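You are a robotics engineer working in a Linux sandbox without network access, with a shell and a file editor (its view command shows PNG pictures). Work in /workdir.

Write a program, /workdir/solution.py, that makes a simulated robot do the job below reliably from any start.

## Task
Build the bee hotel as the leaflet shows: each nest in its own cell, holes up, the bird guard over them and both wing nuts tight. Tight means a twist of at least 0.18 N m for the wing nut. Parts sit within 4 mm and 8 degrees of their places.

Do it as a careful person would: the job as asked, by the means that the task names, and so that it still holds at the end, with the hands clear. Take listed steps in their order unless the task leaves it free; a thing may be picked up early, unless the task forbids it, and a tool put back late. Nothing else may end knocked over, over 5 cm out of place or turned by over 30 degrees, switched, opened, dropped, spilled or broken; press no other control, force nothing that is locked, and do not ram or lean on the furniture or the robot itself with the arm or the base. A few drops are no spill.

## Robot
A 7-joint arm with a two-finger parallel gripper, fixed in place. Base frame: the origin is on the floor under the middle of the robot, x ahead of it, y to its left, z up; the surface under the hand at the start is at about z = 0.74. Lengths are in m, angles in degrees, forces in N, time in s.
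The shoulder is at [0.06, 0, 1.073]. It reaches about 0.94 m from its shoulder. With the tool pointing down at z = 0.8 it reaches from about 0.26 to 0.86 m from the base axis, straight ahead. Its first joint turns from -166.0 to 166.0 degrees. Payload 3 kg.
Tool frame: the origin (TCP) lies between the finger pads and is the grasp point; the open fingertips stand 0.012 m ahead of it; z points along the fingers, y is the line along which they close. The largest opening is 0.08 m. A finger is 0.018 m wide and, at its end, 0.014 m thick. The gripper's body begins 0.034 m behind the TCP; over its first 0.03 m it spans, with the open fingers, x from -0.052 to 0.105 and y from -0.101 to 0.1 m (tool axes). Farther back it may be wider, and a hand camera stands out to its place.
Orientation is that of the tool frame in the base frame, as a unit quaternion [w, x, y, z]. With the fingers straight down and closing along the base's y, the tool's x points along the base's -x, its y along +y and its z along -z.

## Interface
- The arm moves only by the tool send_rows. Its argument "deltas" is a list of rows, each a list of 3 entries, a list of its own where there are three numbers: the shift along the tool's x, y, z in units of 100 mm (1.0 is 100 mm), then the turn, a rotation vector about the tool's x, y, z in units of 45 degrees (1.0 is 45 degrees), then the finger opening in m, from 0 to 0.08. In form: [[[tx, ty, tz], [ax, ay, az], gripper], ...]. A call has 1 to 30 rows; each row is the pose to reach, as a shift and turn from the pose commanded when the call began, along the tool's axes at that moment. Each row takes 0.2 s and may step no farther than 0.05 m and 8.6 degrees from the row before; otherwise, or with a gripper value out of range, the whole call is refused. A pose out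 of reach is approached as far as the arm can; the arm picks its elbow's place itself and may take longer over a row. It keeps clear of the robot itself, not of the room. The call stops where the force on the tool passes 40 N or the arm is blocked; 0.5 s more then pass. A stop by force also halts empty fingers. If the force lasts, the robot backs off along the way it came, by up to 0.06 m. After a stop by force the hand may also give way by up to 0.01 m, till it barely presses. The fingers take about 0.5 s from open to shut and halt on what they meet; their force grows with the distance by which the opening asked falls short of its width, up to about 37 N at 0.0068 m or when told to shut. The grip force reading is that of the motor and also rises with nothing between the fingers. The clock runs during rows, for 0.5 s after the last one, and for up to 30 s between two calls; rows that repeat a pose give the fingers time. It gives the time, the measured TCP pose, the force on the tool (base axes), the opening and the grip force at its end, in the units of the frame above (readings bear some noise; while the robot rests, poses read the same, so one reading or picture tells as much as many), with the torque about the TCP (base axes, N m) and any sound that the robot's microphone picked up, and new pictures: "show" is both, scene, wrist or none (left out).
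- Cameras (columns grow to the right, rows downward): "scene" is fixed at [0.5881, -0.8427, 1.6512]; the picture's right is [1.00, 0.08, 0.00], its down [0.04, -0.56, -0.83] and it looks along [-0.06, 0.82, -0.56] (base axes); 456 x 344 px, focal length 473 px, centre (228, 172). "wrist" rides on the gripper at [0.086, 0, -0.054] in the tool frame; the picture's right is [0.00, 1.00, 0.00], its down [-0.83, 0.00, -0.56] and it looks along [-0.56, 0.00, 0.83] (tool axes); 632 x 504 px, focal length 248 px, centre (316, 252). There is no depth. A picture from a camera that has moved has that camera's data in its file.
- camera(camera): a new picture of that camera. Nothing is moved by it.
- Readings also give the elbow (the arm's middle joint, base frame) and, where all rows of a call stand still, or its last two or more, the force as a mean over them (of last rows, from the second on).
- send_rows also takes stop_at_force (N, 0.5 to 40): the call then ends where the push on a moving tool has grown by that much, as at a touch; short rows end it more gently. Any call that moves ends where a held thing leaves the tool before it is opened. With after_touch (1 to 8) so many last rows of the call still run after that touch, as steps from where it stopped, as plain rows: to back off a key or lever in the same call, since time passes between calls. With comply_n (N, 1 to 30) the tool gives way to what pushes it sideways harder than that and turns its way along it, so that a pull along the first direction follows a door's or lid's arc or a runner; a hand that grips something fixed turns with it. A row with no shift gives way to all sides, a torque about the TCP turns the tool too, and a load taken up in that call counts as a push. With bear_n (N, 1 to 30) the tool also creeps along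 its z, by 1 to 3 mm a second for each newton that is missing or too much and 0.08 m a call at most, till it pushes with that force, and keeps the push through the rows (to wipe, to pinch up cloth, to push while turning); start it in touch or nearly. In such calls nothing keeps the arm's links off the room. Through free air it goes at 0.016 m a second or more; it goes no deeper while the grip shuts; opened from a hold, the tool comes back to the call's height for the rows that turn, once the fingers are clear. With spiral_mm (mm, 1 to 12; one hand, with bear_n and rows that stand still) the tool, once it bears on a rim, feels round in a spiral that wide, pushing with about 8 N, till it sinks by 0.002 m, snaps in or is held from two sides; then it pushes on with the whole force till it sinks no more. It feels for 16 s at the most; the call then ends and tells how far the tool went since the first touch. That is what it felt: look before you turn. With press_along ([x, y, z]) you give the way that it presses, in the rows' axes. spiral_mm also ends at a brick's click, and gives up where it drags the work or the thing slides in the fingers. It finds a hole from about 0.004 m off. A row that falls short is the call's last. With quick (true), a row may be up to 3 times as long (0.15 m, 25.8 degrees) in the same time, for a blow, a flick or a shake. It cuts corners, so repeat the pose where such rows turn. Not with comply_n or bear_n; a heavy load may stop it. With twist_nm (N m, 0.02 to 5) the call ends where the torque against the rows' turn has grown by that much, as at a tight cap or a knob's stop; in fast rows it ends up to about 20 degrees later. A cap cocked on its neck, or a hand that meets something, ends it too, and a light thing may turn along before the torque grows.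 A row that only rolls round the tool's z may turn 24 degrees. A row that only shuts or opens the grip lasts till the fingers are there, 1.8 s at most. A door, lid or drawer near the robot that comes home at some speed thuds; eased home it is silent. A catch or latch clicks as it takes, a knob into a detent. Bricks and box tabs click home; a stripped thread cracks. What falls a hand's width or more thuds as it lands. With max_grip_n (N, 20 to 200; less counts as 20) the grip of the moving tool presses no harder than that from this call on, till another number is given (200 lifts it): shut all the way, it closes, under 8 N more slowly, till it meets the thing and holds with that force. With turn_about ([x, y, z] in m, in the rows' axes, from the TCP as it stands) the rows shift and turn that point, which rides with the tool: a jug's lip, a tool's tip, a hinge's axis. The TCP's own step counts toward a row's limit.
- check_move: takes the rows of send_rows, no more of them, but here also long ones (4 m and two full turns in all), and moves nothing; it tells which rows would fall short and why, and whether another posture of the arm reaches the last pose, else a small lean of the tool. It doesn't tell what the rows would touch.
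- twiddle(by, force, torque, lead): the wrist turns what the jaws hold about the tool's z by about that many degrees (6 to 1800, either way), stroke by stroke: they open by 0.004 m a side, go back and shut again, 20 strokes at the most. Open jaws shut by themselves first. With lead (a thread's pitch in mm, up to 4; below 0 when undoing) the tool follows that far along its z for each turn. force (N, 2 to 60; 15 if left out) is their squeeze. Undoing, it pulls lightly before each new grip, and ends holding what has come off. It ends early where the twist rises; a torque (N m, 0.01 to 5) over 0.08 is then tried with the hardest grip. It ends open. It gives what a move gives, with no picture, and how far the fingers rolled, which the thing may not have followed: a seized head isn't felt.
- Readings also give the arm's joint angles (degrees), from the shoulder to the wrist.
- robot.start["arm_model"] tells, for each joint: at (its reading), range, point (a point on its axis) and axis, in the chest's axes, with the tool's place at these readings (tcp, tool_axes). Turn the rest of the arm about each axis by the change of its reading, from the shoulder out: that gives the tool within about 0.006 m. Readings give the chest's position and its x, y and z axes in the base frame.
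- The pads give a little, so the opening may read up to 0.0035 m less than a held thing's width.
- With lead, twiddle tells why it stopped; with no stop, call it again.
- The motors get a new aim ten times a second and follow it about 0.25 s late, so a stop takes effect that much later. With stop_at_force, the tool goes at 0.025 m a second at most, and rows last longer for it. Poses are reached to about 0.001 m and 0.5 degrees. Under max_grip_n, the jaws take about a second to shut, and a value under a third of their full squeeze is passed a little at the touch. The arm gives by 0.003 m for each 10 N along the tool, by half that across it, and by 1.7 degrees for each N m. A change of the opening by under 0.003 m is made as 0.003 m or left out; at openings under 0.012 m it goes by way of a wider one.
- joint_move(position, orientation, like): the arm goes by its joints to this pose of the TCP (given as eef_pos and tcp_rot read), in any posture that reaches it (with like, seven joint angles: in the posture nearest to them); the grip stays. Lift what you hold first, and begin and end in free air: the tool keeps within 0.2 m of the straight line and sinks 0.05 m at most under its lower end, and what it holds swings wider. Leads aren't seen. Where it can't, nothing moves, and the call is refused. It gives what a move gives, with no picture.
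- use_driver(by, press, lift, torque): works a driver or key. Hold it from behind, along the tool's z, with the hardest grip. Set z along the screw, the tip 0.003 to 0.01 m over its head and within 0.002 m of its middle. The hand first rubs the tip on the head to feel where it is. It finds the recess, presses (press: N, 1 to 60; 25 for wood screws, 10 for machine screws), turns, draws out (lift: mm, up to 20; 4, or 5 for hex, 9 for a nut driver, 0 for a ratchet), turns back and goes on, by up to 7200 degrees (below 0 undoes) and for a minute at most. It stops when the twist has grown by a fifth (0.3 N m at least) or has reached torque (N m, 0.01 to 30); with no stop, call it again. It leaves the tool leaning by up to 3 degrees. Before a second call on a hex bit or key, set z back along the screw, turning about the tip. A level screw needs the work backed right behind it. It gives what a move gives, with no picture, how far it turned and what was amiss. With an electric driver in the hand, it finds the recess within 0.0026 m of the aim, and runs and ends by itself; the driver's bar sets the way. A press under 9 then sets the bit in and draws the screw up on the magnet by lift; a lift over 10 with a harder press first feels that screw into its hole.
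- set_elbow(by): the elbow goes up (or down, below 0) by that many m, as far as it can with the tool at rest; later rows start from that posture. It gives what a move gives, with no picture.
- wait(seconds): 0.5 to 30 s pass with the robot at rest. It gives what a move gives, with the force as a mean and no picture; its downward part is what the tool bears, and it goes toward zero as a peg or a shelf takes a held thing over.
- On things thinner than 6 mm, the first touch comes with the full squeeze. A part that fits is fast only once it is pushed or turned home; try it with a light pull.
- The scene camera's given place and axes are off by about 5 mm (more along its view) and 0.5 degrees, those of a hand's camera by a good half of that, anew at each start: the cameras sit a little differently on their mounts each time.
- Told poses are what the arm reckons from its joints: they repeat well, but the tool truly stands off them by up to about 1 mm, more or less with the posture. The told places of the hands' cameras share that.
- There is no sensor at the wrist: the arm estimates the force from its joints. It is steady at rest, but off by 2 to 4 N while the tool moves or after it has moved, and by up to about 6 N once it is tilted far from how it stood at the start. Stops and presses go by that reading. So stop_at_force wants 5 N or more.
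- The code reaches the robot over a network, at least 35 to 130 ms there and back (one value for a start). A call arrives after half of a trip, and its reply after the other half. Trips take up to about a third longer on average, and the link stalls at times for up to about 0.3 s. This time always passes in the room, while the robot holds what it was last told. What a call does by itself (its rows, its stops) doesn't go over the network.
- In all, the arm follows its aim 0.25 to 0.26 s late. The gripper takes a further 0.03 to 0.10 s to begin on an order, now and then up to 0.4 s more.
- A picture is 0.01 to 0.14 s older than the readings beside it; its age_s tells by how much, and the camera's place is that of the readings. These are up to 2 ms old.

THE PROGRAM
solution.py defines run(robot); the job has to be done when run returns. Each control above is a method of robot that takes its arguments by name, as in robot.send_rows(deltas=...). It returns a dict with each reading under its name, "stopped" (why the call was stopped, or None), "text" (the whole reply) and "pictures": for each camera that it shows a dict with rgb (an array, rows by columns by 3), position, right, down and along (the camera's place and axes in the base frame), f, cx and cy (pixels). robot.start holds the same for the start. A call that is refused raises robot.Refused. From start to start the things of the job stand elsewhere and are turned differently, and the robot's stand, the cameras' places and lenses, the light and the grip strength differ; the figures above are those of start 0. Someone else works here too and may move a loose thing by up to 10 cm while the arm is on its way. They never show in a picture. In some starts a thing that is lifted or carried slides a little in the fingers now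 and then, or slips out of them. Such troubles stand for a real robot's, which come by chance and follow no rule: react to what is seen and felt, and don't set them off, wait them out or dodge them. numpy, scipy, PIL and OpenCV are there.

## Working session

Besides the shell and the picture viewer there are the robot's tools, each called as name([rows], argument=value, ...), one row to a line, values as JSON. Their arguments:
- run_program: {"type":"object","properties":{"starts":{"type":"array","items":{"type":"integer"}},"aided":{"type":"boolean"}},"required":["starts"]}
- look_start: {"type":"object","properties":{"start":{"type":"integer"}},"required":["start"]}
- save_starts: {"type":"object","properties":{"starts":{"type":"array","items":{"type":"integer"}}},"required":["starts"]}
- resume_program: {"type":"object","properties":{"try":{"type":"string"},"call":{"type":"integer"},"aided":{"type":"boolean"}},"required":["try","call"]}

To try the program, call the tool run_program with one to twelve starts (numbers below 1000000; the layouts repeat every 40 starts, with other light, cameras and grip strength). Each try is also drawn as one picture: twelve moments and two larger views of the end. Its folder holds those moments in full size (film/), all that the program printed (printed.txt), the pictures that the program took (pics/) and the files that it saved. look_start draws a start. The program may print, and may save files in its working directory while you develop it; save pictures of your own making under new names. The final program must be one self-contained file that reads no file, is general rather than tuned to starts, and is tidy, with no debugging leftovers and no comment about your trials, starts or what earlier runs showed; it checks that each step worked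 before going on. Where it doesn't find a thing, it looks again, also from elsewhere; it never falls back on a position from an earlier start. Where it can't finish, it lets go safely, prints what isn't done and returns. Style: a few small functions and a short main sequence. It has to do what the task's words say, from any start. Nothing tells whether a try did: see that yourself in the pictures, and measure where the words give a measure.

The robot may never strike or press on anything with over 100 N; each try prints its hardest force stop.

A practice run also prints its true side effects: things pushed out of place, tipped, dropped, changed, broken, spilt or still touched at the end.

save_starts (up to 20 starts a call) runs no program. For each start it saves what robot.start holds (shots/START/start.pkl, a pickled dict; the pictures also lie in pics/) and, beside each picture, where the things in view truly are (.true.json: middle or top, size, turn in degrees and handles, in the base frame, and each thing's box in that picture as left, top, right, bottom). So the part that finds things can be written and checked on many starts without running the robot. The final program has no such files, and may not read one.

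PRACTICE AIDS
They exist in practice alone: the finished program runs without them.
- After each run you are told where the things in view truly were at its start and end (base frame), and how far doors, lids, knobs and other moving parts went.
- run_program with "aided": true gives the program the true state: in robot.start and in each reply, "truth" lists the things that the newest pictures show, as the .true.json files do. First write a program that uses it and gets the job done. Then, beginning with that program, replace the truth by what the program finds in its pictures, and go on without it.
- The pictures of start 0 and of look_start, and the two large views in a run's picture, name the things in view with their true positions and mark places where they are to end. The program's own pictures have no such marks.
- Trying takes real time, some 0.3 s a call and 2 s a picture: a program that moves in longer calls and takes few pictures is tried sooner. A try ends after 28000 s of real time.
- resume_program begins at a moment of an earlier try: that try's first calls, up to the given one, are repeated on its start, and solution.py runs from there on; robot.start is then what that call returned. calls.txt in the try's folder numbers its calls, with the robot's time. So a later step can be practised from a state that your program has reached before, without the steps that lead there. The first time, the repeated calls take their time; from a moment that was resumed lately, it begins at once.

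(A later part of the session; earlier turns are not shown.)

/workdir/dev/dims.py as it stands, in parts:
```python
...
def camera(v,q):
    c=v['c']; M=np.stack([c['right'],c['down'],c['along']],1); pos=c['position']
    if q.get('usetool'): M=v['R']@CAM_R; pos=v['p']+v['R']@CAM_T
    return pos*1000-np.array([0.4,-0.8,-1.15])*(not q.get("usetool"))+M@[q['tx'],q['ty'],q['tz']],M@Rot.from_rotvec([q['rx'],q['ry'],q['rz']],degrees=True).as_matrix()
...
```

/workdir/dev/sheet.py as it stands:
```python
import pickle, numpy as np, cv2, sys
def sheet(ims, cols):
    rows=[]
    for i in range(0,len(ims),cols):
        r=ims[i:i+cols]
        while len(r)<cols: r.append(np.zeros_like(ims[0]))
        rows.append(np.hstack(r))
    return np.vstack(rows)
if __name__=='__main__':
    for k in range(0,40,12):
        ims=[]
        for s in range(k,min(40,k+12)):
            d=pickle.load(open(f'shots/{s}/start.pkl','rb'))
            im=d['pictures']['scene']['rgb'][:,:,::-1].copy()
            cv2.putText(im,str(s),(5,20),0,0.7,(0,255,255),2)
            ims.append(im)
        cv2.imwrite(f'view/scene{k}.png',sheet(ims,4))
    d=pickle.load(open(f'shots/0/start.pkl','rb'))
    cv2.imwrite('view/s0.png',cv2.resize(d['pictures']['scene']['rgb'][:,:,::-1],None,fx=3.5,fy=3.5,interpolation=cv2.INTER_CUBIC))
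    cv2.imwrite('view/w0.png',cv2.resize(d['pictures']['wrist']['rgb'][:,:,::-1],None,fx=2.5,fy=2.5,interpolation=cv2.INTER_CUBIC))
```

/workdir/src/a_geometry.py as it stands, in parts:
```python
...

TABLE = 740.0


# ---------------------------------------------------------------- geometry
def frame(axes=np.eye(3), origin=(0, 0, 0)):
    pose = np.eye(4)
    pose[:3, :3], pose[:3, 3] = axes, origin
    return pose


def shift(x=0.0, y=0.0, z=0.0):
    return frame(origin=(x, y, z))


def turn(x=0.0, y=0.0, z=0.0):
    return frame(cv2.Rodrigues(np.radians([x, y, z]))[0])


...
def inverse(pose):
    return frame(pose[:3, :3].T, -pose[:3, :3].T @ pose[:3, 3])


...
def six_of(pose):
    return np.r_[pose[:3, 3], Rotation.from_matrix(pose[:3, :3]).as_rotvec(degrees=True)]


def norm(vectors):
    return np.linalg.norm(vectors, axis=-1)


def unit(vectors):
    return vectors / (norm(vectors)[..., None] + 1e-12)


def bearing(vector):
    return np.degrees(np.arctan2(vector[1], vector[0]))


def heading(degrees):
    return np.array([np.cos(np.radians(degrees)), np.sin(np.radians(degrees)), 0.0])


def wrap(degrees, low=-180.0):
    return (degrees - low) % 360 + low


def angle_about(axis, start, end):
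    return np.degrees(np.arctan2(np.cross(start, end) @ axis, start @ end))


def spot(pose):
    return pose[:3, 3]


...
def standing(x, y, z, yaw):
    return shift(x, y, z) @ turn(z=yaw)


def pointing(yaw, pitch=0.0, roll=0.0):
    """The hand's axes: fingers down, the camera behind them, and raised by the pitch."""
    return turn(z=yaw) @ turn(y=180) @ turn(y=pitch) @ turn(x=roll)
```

View /workdir/view/s0.png

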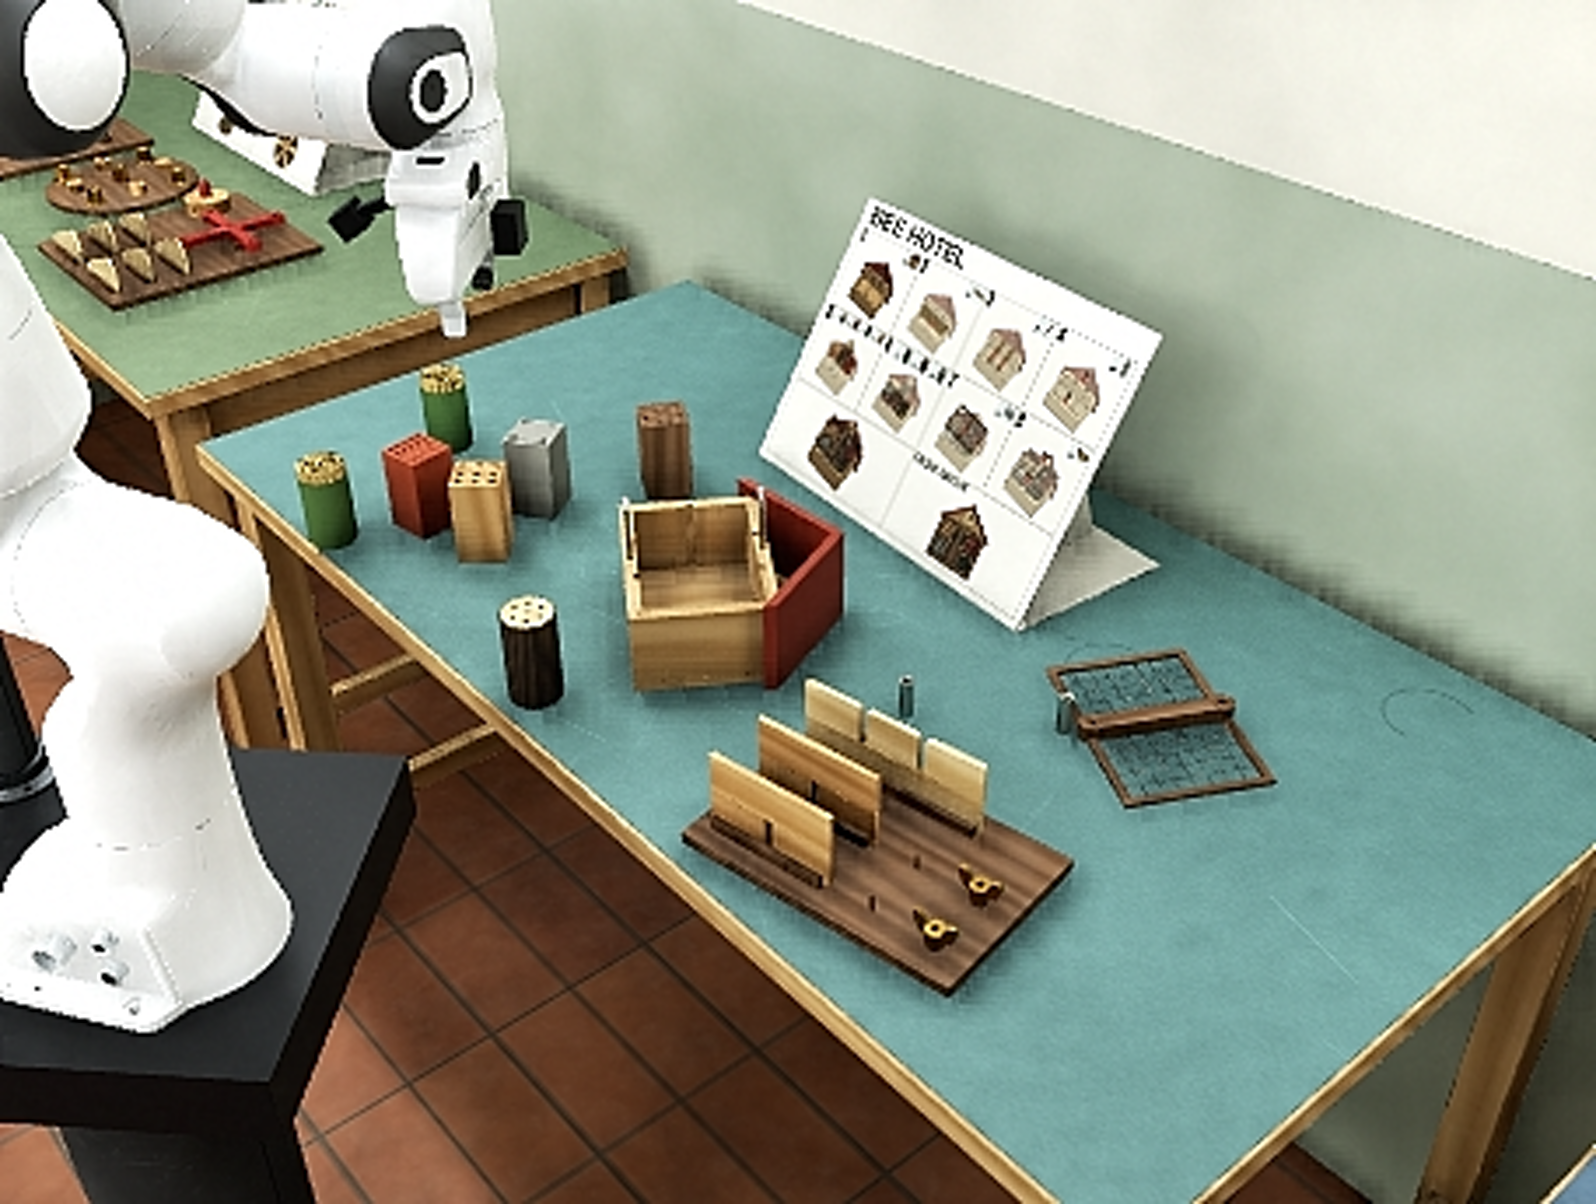

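View /workdir/view/scene0.png

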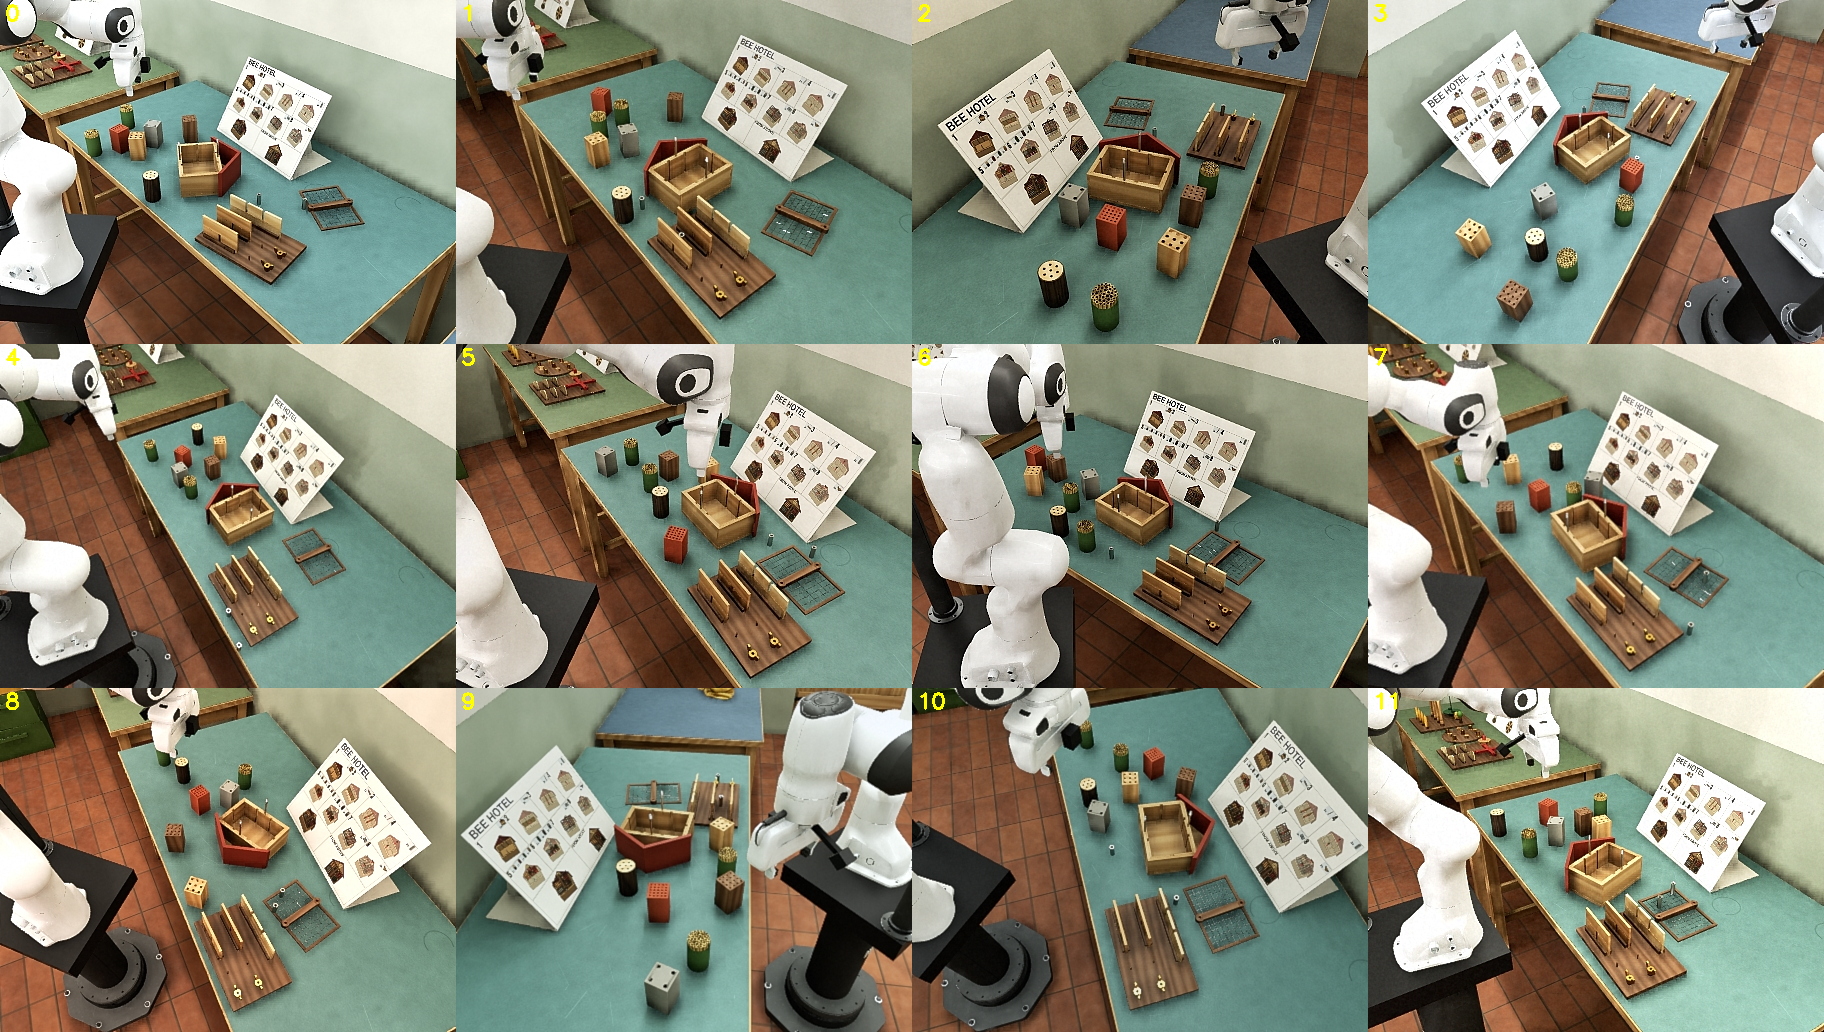

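```bash
cd /workdir; cat > src/b_arm.py <<'EOF'
# ---------------------------------------------------------------- the arm

SHOULDER = np.array([60.0, 0.0, 1073.0])
UPPER_ARM, FOREARM = 326.6, 392.8
CAMERA = frame([[0, -0.8266, -0.5629], [1, 0, 0], [0, -0.5629, 0.8266]], (86, 0, -54))
OPEN = 80.0


class Trouble(Exception):
    """A step did not go as planned."""


def posture(hand):
    """The joint angles for a pose of the hand, and the places of knuckle, wrist and elbow."""
    fingers = hand[:3, 2]
    knuckle = spot(hand) - 207 * fingers - SHOULDER
    fore = unit(knuckle * [1, 1, 0])
    for _ in range(6):
        across = unit(fore - (fore @ fingers) * fingers)
        wrist = knuckle - 88 * across
        out, rise = unit(wrist * [1, 1, 0]), np.arcsin(wrist[2] / norm(wrist))
        span = np.clip(norm(wrist), 150, UPPER_ARM + FOREARM - 0.5)
        upper = rise + np.arccos((UPPER_ARM**2 + span**2 - FOREARM**2) / (2 * UPPER_ARM * span))
        lower = rise - np.arccos((FOREARM**2 + span**2 - UPPER_ARM**2) / (2 * FOREARM * span)) - 0.211
        fore = out * np.cos(lower) + [0, 0, np.sin(lower)]
    joints = [bearing(out), 75.4 - np.degrees(upper), 0.0, np.degrees(upper - lower) + 14.6,
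              angle_about(fore, cross(UP, out), unit(cross(fore, fingers))),
              np.degrees(np.arccos(fore @ fingers)), wrap(angle_about(fingers, -across, hand[:3, 0]), -225)]
    elbow = UPPER_ARM * (out * np.cos(upper) + UP * np.sin(upper))
    return np.array(joints), np.array([knuckle, wrist, elbow]) + SHOULDER


def strain(hand):
    """How far a pose lies outside the arm's comfortable range; below 0 it lies inside."""
    joints, links = posture(hand)
    span = norm(links[1] - SHOULDER)
    return max(span - 708, 240 - span, joints[1] - 92, abs(joints[4]) - 115,
               15 - joints[5], joints[5] - 165, joints[6] - 100, -190 - joints[6])


def polar(hand):
    """Radius, azimuth and height of the hand about the shoulder, its two leans and its spin."""
    reach = spot(hand) - SHOULDER
    local = turn(z=-bearing(reach)) @ hand
    lean = unit(cross(local[:3, 2], UP)) * np.degrees(np.arccos(np.clip(-local[2, 2], -1, 1)))
    spin = wrap(bearing(-(turn(*-lean) @ local)[:3, 0]), -135)
    return np.array([norm(reach[:2]), bearing(reach), hand[2, 3], lean[0], lean[1], spin])


def from_polar(radius, azimuth, height, lean_x, lean_y, spin):
    return standing(*SHOULDER[:2], height, azimuth) @ shift(radius) @ turn(lean_x, lean_y) @ pointing(spin)


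def route(start, goal, stride=40.0):
    """Poses that swing round the shoulder to the goal and keep the wrist within its range."""
    a, b = polar(start), polar(goal)
    change = b - a
    way = norm([change[0], np.radians(change[1]) * max(a[0], b[0]), change[2]])
    swing = abs(change[1] + change[5]) + norm(change[3:5]) + abs(change[1]) * max(norm(a[3:5]), norm(b[3:5])) / 57
    count = int(max(way / stride, swing / 8)) + 1
    return [from_polar(*(a + change * (k + 1) / count)) for k in range(count)]


def camera_pose(picture):
    axes = Rotation.from_matrix(np.c_[picture["right"], picture["down"], picture["along"]])
    return frame(axes.as_matrix(), 1000 * np.asarray(picture["position"]))


class Arm:
    """Sends rows and keeps track of the hand's pose, its opening and its camera's mount."""

    def __init__(self, robot):
        self.robot, self.mount, self.aim = robot, CAMERA, OPEN
        self.note(robot.start)
        told = camera_pose(robot.start["pictures"]["wrist"]) @ inverse(CAMERA)
        self.bias = shift(*(spot(self.pose) - spot(told)))

    def note(self, reply, goal=None):
        axes = Rotation.from_quat(np.roll(reply["tcp_rot"], -1)).as_matrix()
        self.reply, self.gap = reply, 1000 * reply["opening"]
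        self.pose = frame(axes, 1000 * np.asarray(reply["eef_pos"]))
        arrived = goal is not None and not reply["stopped"] and abs(six_of(inverse(goal) @ self.pose)).max() < 4
        if arrived:
            self.pose = goal
        return arrived

    def send(self, poses, **options):
        """Runs through the poses; tells whether the last one was reached."""
        for first in range(0, len(poses), 22):
            batch = poses[first:first + 22]
            steps = [six_of(inverse(self.pose) @ pose) for pose in batch]
            rows = [[list(step[:3] / 100), list(step[3:] / 45), self.aim / 1000] for step in steps]
            if not self.note(self.robot.send_rows(deltas=rows, **options), batch[-1]):
                return False
        return True

    def go(self, *goals):
        """Moves through free air and comes to rest."""
        poses = [self.pose]
        for goal in goals:
            poses += route(poses[-1], goal)
        if not self.send(poses[1:] + poses[-1:] * 2):
            raise Trouble(f"the arm did not arrive ({self.reply['stopped'] or 'out of reach'})")

    def feel(self, goal, force=8.0, stride=5.0):
        """Moves slowly; tells whether the goal was reached without a touch."""
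        return self.send(route(self.pose, goal, stride), stop_at_force=force)

    def grip(self, opening):
        self.aim = min(opening, OPEN)
        self.send([self.pose] * 2)

    def look(self):
        picture = self.robot.camera(camera="wrist")["pictures"]["wrist"]
        self.pose = self.bias @ camera_pose(picture) @ inverse(CAMERA)
        return View(picture, self.pose, self.gap, self.mount)


EOF
python - <<'EOF'
import re
s=open('/workdir/src/a_geometry.py').read()
s=s.replace("TABLE = 740.0\n","TABLE = 740.0\nUP = np.array([0.0, 0.0, 1.0])\n")
s=s.replace("def bearing(vector):","def cross(a, b):\n    return np.array([a[1] * b[2] - a[2] * b[1], a[2] * b[0] - a[0] * b[2], a[0] * b[1] - a[1] * b[0]])\n\n\ndef bearing(vector):")
s=s.replace("np.cross(start, end) @ axis","cross(start, end) @ axis")
open('/workdir/src/a_geometry.py','w').write(s)
EOF
cat > dev/collect.py <<'EOF'
import pickle
class View:
    def __init__(s,picture,hand,gap,mount): pass
def snap(arm,name):
    o=arm.robot.camera(camera='wrist'); p=o['pictures']['wrist']
    arm.pose=arm.bias@camera_pose(p)@inverse(CAMERA)
    pickle.dump(dict(picture=p,hand=arm.pose,gap=arm.gap,truth=o.get('truth')),open(name+'.pkl','wb'))
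    return o.get('truth') or []
def aimed(target,axes,dist,row=170):
    ray=unit((axes@CAMERA)[:3,:3]@[0,(row-252)/247.7,1])
    return shift(*(target-ray*dist-spot(axes@CAMERA)))@axes
def run(robot):
    arm=Arm(robot); sc=camera_pose(robot.start['pictures']['scene'])
    pickle.dump(robot.start,open('start.pkl','wb'))
    mid=spot(sc)+sc[:3,2]*(TABLE-sc[2,3])/sc[2,2]; az=bearing(mid-SHOULDER)
    offs=np.linspace(-56,52,8)
    if polar(arm.pose)[1]>az: offs=offs[::-1]
    T={}
    arm.go(shift(z=max(0,1080-arm.pose[2,3]))@arm.pose)
    for k,o in enumerate(offs):
        axes=pointing(az+o+90,19); eye=SHOULDER*[1,1,0]+570*heading(az+o)+1125*UP
        arm.go(shift(*(eye-spot(axes@CAMERA)))@axes)
        for t in snap(arm,f'survey{k}'): T[t['name'],tuple(t['centre'])]=t
        print(k,np.round(posture(arm.pose)[0]),arm.reply['joint angles'])
    k=0
    for t in T.values():
        if t['name']=='spacer':
            c=1000*np.array(t['centre']); r=norm((c-SHOULDER)[:2]); a=bearing(c-SHOULDER)
            for j,(yaw,pitch) in enumerate(((a,0),(a+90,19))):
                h=aimed(c,pointing(yaw,pitch),240)
                if polar(h)[0]>(660,590)[j]: h=shift(*(heading(a)*((660,590)[j]-polar(h)[0])))@h
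                h[2,3]=max(h[2,3],915)
                up=lambda p:from_polar(*np.r_[min(polar(p)[0],570),polar(p)[1],1000,polar(p)[3:]])
                arm.go(up(arm.pose),up(h),h); snap(arm,f'spacer{k}{j}')
            k+=1
EOF
cat > dev/build.sh <<'EOF'
#!/bin/bash
# usage: dev/build.sh file...   (default: all of src)
cd /workdir
if [ $# -eq 0 ]; then cat src/*.py > solution.py; else cat "$@" > solution.py; fi
python -m py_compile solution.py && wc -l solution.py
EOF
chmod +x dev/build.sh; dev/build.sh src/a_geometry.py src/b_arm.py dev/collect.py; python - <<'EOF'
import sys; sys.path.insert(0,'/workdir')
from solution import *
h=frame(np.diag([-1.,1,-1]),(200.2,440.6,1065.2)); print(posture(h),polar(h),strain(h)); 
for p in [h, shift(500,100,900)@pointing(100,30,10), shift(500,-300,900)@pointing(-60,-45,0)]:
    print(abs(from_polar(*polar(p))-p).max())
a=shift(500,100,900)@pointing(100,30,10); b=shift(500,-300,900)@pointing(-60,-45,0)
R=[a]+route(a,b); print(len(R),np.max([[norm(six_of(inverse(x)@y)[:3]),norm(six_of(inverse(x)@y)[3:])] for x,y in zip(R,R[1:])],0))
EOF
```

```text
245 solution.py
(array([ 7.23488023e+01, -1.41090631e+01,  0.00000000e+00,  1.35122102e+02,
        1.63872713e-15,  5.89869613e+01,  7.23488023e+01]), array([[ 200.2       ,  440.6       , 1272.2       ],
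       [ 173.51650701,  356.74303129, 1272.2       ],
       [  60.84854318,    2.66667705, 1399.58801081]])) [ 462.36825151   72.34880228 1065.2           0.           -0.
  -72.34880228] -27.65119771738216
1.2246467991473532e-16
8.596456879672587e-13
7.852607453173732e-13
31 [14.80244835  5.49416062]
```

run_program(starts=[41,52,56,44], aided=true)

```text
start 41: the program ran to its end; ended at 42 s after 27 calls; force stops 0; side effects: none; picture: runs/008_start41/film.png
truly, at the start (base frame, m): bee hotel case middle [0.39, 0.511, 0.814], turned 50.0 degrees; long divider middle [0.516, 0.315, 0.79], turned -43.0 degrees; short divider middle [0.453, 0.289, 0.79], turned -43.0 degrees; spacer middle [0.303, 0.394, 0.759], turned -159.0 degrees; short divider middle [0.414, 0.246, 0.79], turned -43.0 degrees; spacer middle [0.427, 0.272, 0.774], turned -92.0 degrees; pale nest block middle [0.13, 0.566, 0.785], turned -43.0 degrees; reed bundle middle [0.148, 0.775, 0.785], turned -78.0 degrees; red nest block middle [0.058, 0.838, 0.785], turned 170.0 degrees; grey nest block middle [0.209, 0.628, 0.785], turned 119.0 degrees; brown nest block middle [0.316, 0.848, 0.785], turned 1.0 degrees; reed bundle middle [0.096, 0.691, 0.785], turned 44.0 degrees; nest log middle [0.265, 0.352, 0.785], turned -70.0 degrees; bird guard middle [0.717, 0.414, 0.748], turned -116.0 degrees; wing nut middle [0.567, 0.183, 0.772], turned -43.0 degrees; wing nut middle [0.528, 0.14, 0.772], turned -43.0 degrees
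truly, at the end (base frame, m): bee hotel case middle [0.39, 0.511, 0.814], turned 50.0 degrees; long divider middle [0.516, 0.315, 0.79], turned -43.0 degrees; short divider middle [0.453, 0.289, 0.79], turned -43.0 degrees; spacer middle [0.303, 0.394, 0.759], turned -159.0 degrees; short divider middle [0.414, 0.246, 0.79], turned -43.0 degrees; spacer middle [0.427, 0.272, 0.774], turned -92.0 degrees; pale nest block middle [0.13, 0.566, 0.785], turned -43.0 degrees; reed bundle middle [0.148, 0.775, 0.785], turned -78.0 degrees; red nest block middle [0.058, 0.838, 0.785], turned 170.0 degrees; grey nest block middle [0.209, 0.628, 0.785], turned 119.0 degrees; brown nest block middle [0.316, 0.848, 0.785], turned 1.0 degrees; reed bundle middle [0.096, 0.691, 0.785], turned 44.0 degrees; nest log middle [0.265, 0.352, 0.785], turned -70.0 degrees; bird guard middle [0.717, 0.414, 0.748], turned -116.0 degrees; wing nut middle [0.567, 0.183, 0.772], turned -43.0 degrees; wing nut middle [0.528, 0.14, 0.772], turned -43.0 degrees
0 [113.   8.   0. 112. -20.  65. -69.] [95.7, 8.2, 17.6, 112.4, -23.0, 65.6, -67.1]
1 [ 97.   8.   0. 112. -21.  66. -69.] [85.9, 8.1, 11.8, 112.2, -22.3, 65.9, -67.4]
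2 [ 82.   8.   0. 113. -21.  65. -69.] [76.1, 7.8, 6.0, 112.6, -21.6, 65.1, -68.1]
3 [ 66.   8.   0. 112. -21.  65. -69.] [66.4, 7.9, -0.1, 112.4, -20.5, 65.1, -68.5]
4 [ 51.   8.   0. 113. -21.  65. -69.] [62.8, 7.9, -12.5, 112.8, -18.7, 64.3, -70.1]
5 [ 35.   8.   0. 112. -20.  65. -69.] [53.3, 8.2, -18.6, 112.7, -17.7, 64.2, -70.5]
6 [ 20.   8.   0. 112. -20.  65. -69.] [43.5, 8.5, -24.6, 112.7, -16.6, 64.1, -71.4]
7 [  5.   8.   0. 113. -21.  65. -68.] [38.8, 9.3, -35.7, 113.0, -14.9, 63.5, -72.2]

start 52: the program ran to its end; ended at 41 s after 27 calls; force stops 0; side effects: none; picture: runs/008_start52/film.png
truly, at the start (base frame, m): bee hotel case middle [0.307, 0.317, 0.814], turned 46.0 degrees; long divider middle [0.555, 0.142, 0.79], turned -51.0 degrees; short divider middle [0.489, 0.125, 0.79], turned -51.0 degrees; spacer middle [0.524, 0.368, 0.75], turned -31.0 degrees; short divider middle [0.444, 0.089, 0.79], turned -51.0 degrees; spacer middle [0.469, 0.21, 0.759], turned -48.0 degrees; pale nest block middle [0.231, 0.631, 0.785], turned -11.0 degrees; reed bundle middle [0.014, 0.673, 0.785], turned 163.0 degrees; red nest block middle [0.128, 0.498, 0.785], turned 98.0 degrees; grey nest block middle [0.372, 0.616, 0.785], turned -118.0 degrees; brown nest block middle [0.204, 0.455, 0.785], turned 56.0 degrees; reed bundle middle [0.381, 0.46, 0.785], turned -136.0 degrees; nest log middle [0.273, 0.526, 0.785], turned 19.0 degrees; bird guard middle [0.601, 0.336, 0.748], turned -42.0 degrees; wing nut middle [0.587, 0.003, 0.772], turned -51.0 degrees; wing nut middle [0.541, -0.033, 0.772], turned -51.0 degrees
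truly, at the end (base frame, m): bee hotel case middle [0.307, 0.317, 0.814], turned 46.0 degrees; long divider middle [0.555, 0.142, 0.79], turned -51.0 degrees; short divider middle [0.489, 0.125, 0.79], turned -51.0 degrees; spacer middle [0.524, 0.368, 0.75], turned -31.0 degrees; short divider middle [0.444, 0.089, 0.79], turned -51.0 degrees; spacer middle [0.469, 0.21, 0.759], turned -48.0 degrees; pale nest block middle [0.231, 0.631, 0.785], turned -11.0 degrees; reed bundle middle [0.014, 0.673, 0.785], turned 163.0 degrees; red nest block middle [0.128, 0.498, 0.785], turned 98.0 degrees; grey nest block middle [0.372, 0.616, 0.785], turned -118.0 degrees; brown nest block middle [0.204, 0.455, 0.785], turned 56.0 degrees; reed bundle middle [0.381, 0.46, 0.785], turned -136.0 degrees; nest log middle [0.273, 0.526, 0.785], turned 19.0 degrees; bird guard middle [0.601, 0.336, 0.748], turned -42.0 degrees; wing nut middle [0.587, 0.003, 0.772], turned -51.0 degrees; wing nut middle [0.541, -0.033, 0.772], turned -51.0 degrees
0 [  6.   8.   0. 112. -21.  66. -69.] [15.4, 8.2, -10.3, 112.2, -19.2, 65.1, -69.9]
1 [ 21.   8.   0. 113. -21.  65. -69.] [22.9, 7.7, -2.0, 112.7, -20.4, 64.7, -68.7]
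2 [ 36.   8.   0. 112. -21.  65. -69.] [30.5, 8.1, 6.1, 112.1, -21.4, 65.6, -68.0]
3 [ 52.   8.   0. 112. -21.  65. -68.] [38.3, 8.2, 14.2, 112.3, -22.6, 65.8, -67.0]
4 [ 67.   8.   0. 112. -21.  65. -69.] [46.1, 8.5, 22.2, 112.1, -24.0, 66.2, -66.3]
5 [ 83.   8.   0. 112. -20.  65. -69.] [53.8, 9.0, 30.2, 112.2, -25.0, 66.6, -65.6]
6 [ 98.   8.   0. 113. -21.  65. -69.] [61.9, 9.9, 38.2, 112.1, -26.9, 67.1, -64.3]
7 [114.   8.   0. 112. -21.  65. -69.] [74.2, 10.5, 41.6, 111.9, -27.7, 67.6, -63.8]

start 56: the program ran to its end; ended at 43 s after 27 calls; force stops 0; side effects: none; picture: runs/008_start56/film.png
truly, at the start (base frame, m): bee hotel case middle [0.49, 0.479, 0.814], turned -33.0 degrees; long divider middle [0.603, 0.238, 0.79], turned -40.0 degrees; short divider middle [0.541, 0.209, 0.79], turned -40.0 degrees; spacer middle [0.382, 0.243, 0.759], turned 157.0 degrees; short divider middle [0.504, 0.165, 0.79], turned -40.0 degrees; spacer middle [0.465, 0.118, 0.746], turned -41.0 degrees; pale nest block middle [0.389, 0.711, 0.785], turned 4.0 degrees; reed bundle middle [0.061, 0.618, 0.785], turned 27.0 degrees; red nest block middle [0.258, 0.408, 0.785], turned 135.0 degrees; grey nest block middle [0.314, 0.64, 0.785], turned -55.0 degrees; brown nest block middle [0.233, 0.782, 0.785], turned 15.0 degrees; reed bundle middle [0.362, 0.305, 0.785], turned 168.0 degrees; nest log middle [0.09, 0.714, 0.785], turned 60.0 degrees; bird guard middle [0.805, 0.322, 0.748], turned -80.0 degrees; wing nut middle [0.661, 0.109, 0.772], turned -40.0 degrees; wing nut middle [0.624, 0.064, 0.772], turned -40.0 degrees
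truly, at the end (base frame, m): bee hotel case middle [0.49, 0.479, 0.814], turned -33.0 degrees; long divider middle [0.603, 0.238, 0.79], turned -40.0 degrees; short divider middle [0.541, 0.209, 0.79], turned -40.0 degrees; spacer middle [0.382, 0.243, 0.759], turned 157.0 degrees; short divider middle [0.504, 0.165, 0.79], turned -40.0 degrees; spacer middle [0.465, 0.118, 0.746], turned -41.0 degrees; reed bundle middle [0.061, 0.618, 0.785], turned 27.0 degrees; red nest block middle [0.258, 0.408, 0.785], turned 135.0 degrees; reed bundle middle [0.362, 0.305, 0.785], turned 168.0 degrees; nest log middle [0.09, 0.714, 0.785], turned 60.0 degrees; bird guard middle [0.805, 0.322, 0.748], turned -80.0 degrees; wing nut middle [0.661, 0.109, 0.772], turned -40.0 degrees; wing nut middle [0.624, 0.064, 0.772], turned -40.0 degrees; divider board middle [0.586, 0.172, 0.754], turned -40.0 degrees
0 [116.   8.   0. 112. -20.  65. -69.] [97.5, 8.4, 19.6, 112.1, -23.2, 66.1, -66.9]
1 [101.   8.   0. 112. -21.  65. -69.] [87.7, 8.1, 13.8, 112.3, -22.7, 65.7, -67.4]
2 [ 85.   8.   0. 112. -21.  65. -68.] [77.9, 7.9, 7.9, 112.5, -21.7, 65.6, -67.6]
3 [ 70.   8.   0. 112. -21.  65. -69.] [68.2, 8.0, 1.9, 112.4, -20.9, 65.1, -68.6]
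4 [ 55.   8.   0. 113. -20.  65. -69.] [64.3, 7.8, -10.2, 112.8, -18.8, 64.5, -69.5]
5 [ 39.   8.   0. 112. -21.  65. -69.] [54.9, 8.2, -16.4, 112.5, -18.0, 64.7, -70.3]
6 [ 24.   8.   0. 112. -21.  65. -69.] [45.2, 8.5, -22.4, 112.7, -17.2, 64.1, -70.8]
7 [  8.   8.   0. 113. -21.  65. -69.] [40.3, 9.1, -33.5, 112.9, -15.2, 63.6, -72.6]

start 44: the program ran to its end; ended at 41 s after 27 calls; force stops 0; side effects: none; picture: runs/008_start44/film.png
truly, at the start (base frame, m): bee hotel case middle [0.66, 0.111, 0.814], turned 1.0 degrees; long divider middle [0.597, -0.16, 0.79], turned -90.0 degrees; short divider middle [0.535, -0.132, 0.79], turned -90.0 degrees; spacer middle [0.443, -0.206, 0.759], turned -160.0 degrees; short divider middle [0.477, -0.132, 0.79], turned -90.0 degrees; spacer middle [0.419, -0.305, 0.759], turned -31.0 degrees; pale nest block middle [0.781, 0.443, 0.785], turned -112.0 degrees; reed bundle middle [0.514, 0.579, 0.785], turned 58.0 degrees; red nest block middle [0.614, 0.466, 0.785], turned 111.0 degrees; grey nest block middle [0.559, 0.376, 0.785], turned -86.0 degrees; brown nest block middle [0.691, 0.349, 0.785], turned 0.0 degrees; reed bundle middle [0.565, 0.292, 0.785], turned -110.0 degrees; nest log middle [0.739, 0.578, 0.785], turned 79.0 degrees; bird guard middle [0.804, -0.169, 0.748], turned -95.0 degrees; wing nut middle [0.535, -0.288, 0.772], turned -90.0 degrees; wing nut middle [0.477, -0.288, 0.772], turned -90.0 degrees
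truly, at the end (base frame, m): bee hotel case middle [0.66, 0.111, 0.814], turned 1.0 degrees; long divider middle [0.597, -0.16, 0.79], turned -90.0 degrees; short divider middle [0.535, -0.132, 0.79], turned -90.0 degrees; spacer middle [0.443, -0.206, 0.759], turned -160.0 degrees; short divider middle [0.477, -0.132, 0.79], turned -90.0 degrees; spacer middle [0.419, -0.305, 0.759], turned -31.0 degrees; pale nest block middle [0.781, 0.443, 0.785], turned -112.0 degrees; reed bundle middle [0.514, 0.579, 0.785], turned 58.0 degrees; red nest block middle [0.614, 0.466, 0.785], turned 111.0 degrees; grey nest block middle [0.559, 0.376, 0.785], turned -86.0 degrees; brown nest block middle [0.691, 0.349, 0.785], turned 0.0 degrees; reed bundle middle [0.565, 0.292, 0.785], turned -110.0 degrees; nest log middle [0.739, 0.578, 0.785], turned 79.0 degrees; bird guard middle [0.804, -0.169, 0.748], turned -95.0 degrees; wing nut middle [0.535, -0.288, 0.772], turned -90.0 degrees; wing nut middle [0.477, -0.288, 0.772], turned -90.0 degrees
0 [ 79.   8.   0. 112. -21.  65. -69.] [65.0, 8.1, 14.7, 112.3, -22.7, 66.0, -67.3]
1 [ 63.   8.   0. 112. -20.  65. -69.] [55.7, 8.0, 8.2, 112.4, -21.4, 65.2, -68.2]
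2 [ 48.   8.   0. 112. -21.  65. -69.] [46.7, 7.9, 1.5, 112.4, -20.6, 65.3, -68.6]
3 [ 33.   8.   0. 113. -21.  65. -68.] [44.0, 7.7, -11.8, 112.8, -19.2, 64.5, -69.6]
4 [ 17.   8.   0. 112. -20.  65. -69.] [34.5, 8.3, -18.1, 112.5, -17.6, 64.6, -70.9]
5 [  2.   8.   0. 113. -21.  65. -68.] [25.2, 8.4, -24.3, 112.8, -17.0, 64.3, -71.0]
6 [-14.   8.   0. 112. -20.  65. -69.] [15.6, 8.9, -30.7, 112.8, -15.6, 63.7, -72.2]
7 [-29.   8.   0. 112. -21.  65. -69.] [10.2, 10.1, -41.2, 112.8, -13.5, 63.6, -73.4]
```

```bash
ls /workdir/runs
```

```text
002_start1
004_start0
005_start0
006_start0
007_start33
008_start41
008_start44
008_start52
008_start56
```

```bash
cd /workdir; cat > dev/show.py <<'EOF'
import sys,pickle,cv2,numpy as np
sys.path.insert(0,'/workdir/dev')
from sheet import sheet
def load(f): return pickle.load(open(f,'rb'))
def view(run,names,out='view/a.png',cols=2,crop=(0,470,0,632),fx=1.4):
    ims=[]
    for n in names:
        d=load(f'{run}/{n}.pkl'); im=(d.get('c') or d['picture'])['rgb'][crop[0]:crop[1],crop[2]:crop[3],::-1]
        im=cv2.resize(im,None,fx=fx,fy=fx,interpolation=cv2.INTER_CUBIC); cv2.putText(im,n,(5,20),0,0.6,(0,255,255),2); ims.append(im)
    cv2.imwrite(out,sheet(ims,cols))
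EOF
python -c "
import sys; sys.path.insert(0,'dev')
from show import *
view('runs/008_start52',[f'survey{k}' for k in range(8)],cols=3,fx=1,crop=(0,430,0,632))
view('runs/008_start52',['spacer00','spacer01','spacer10','spacer11'],out='view/b.png',cols=2,fx=2.4,crop=(30,310,140,500))
"
```

```text
(no output)
```

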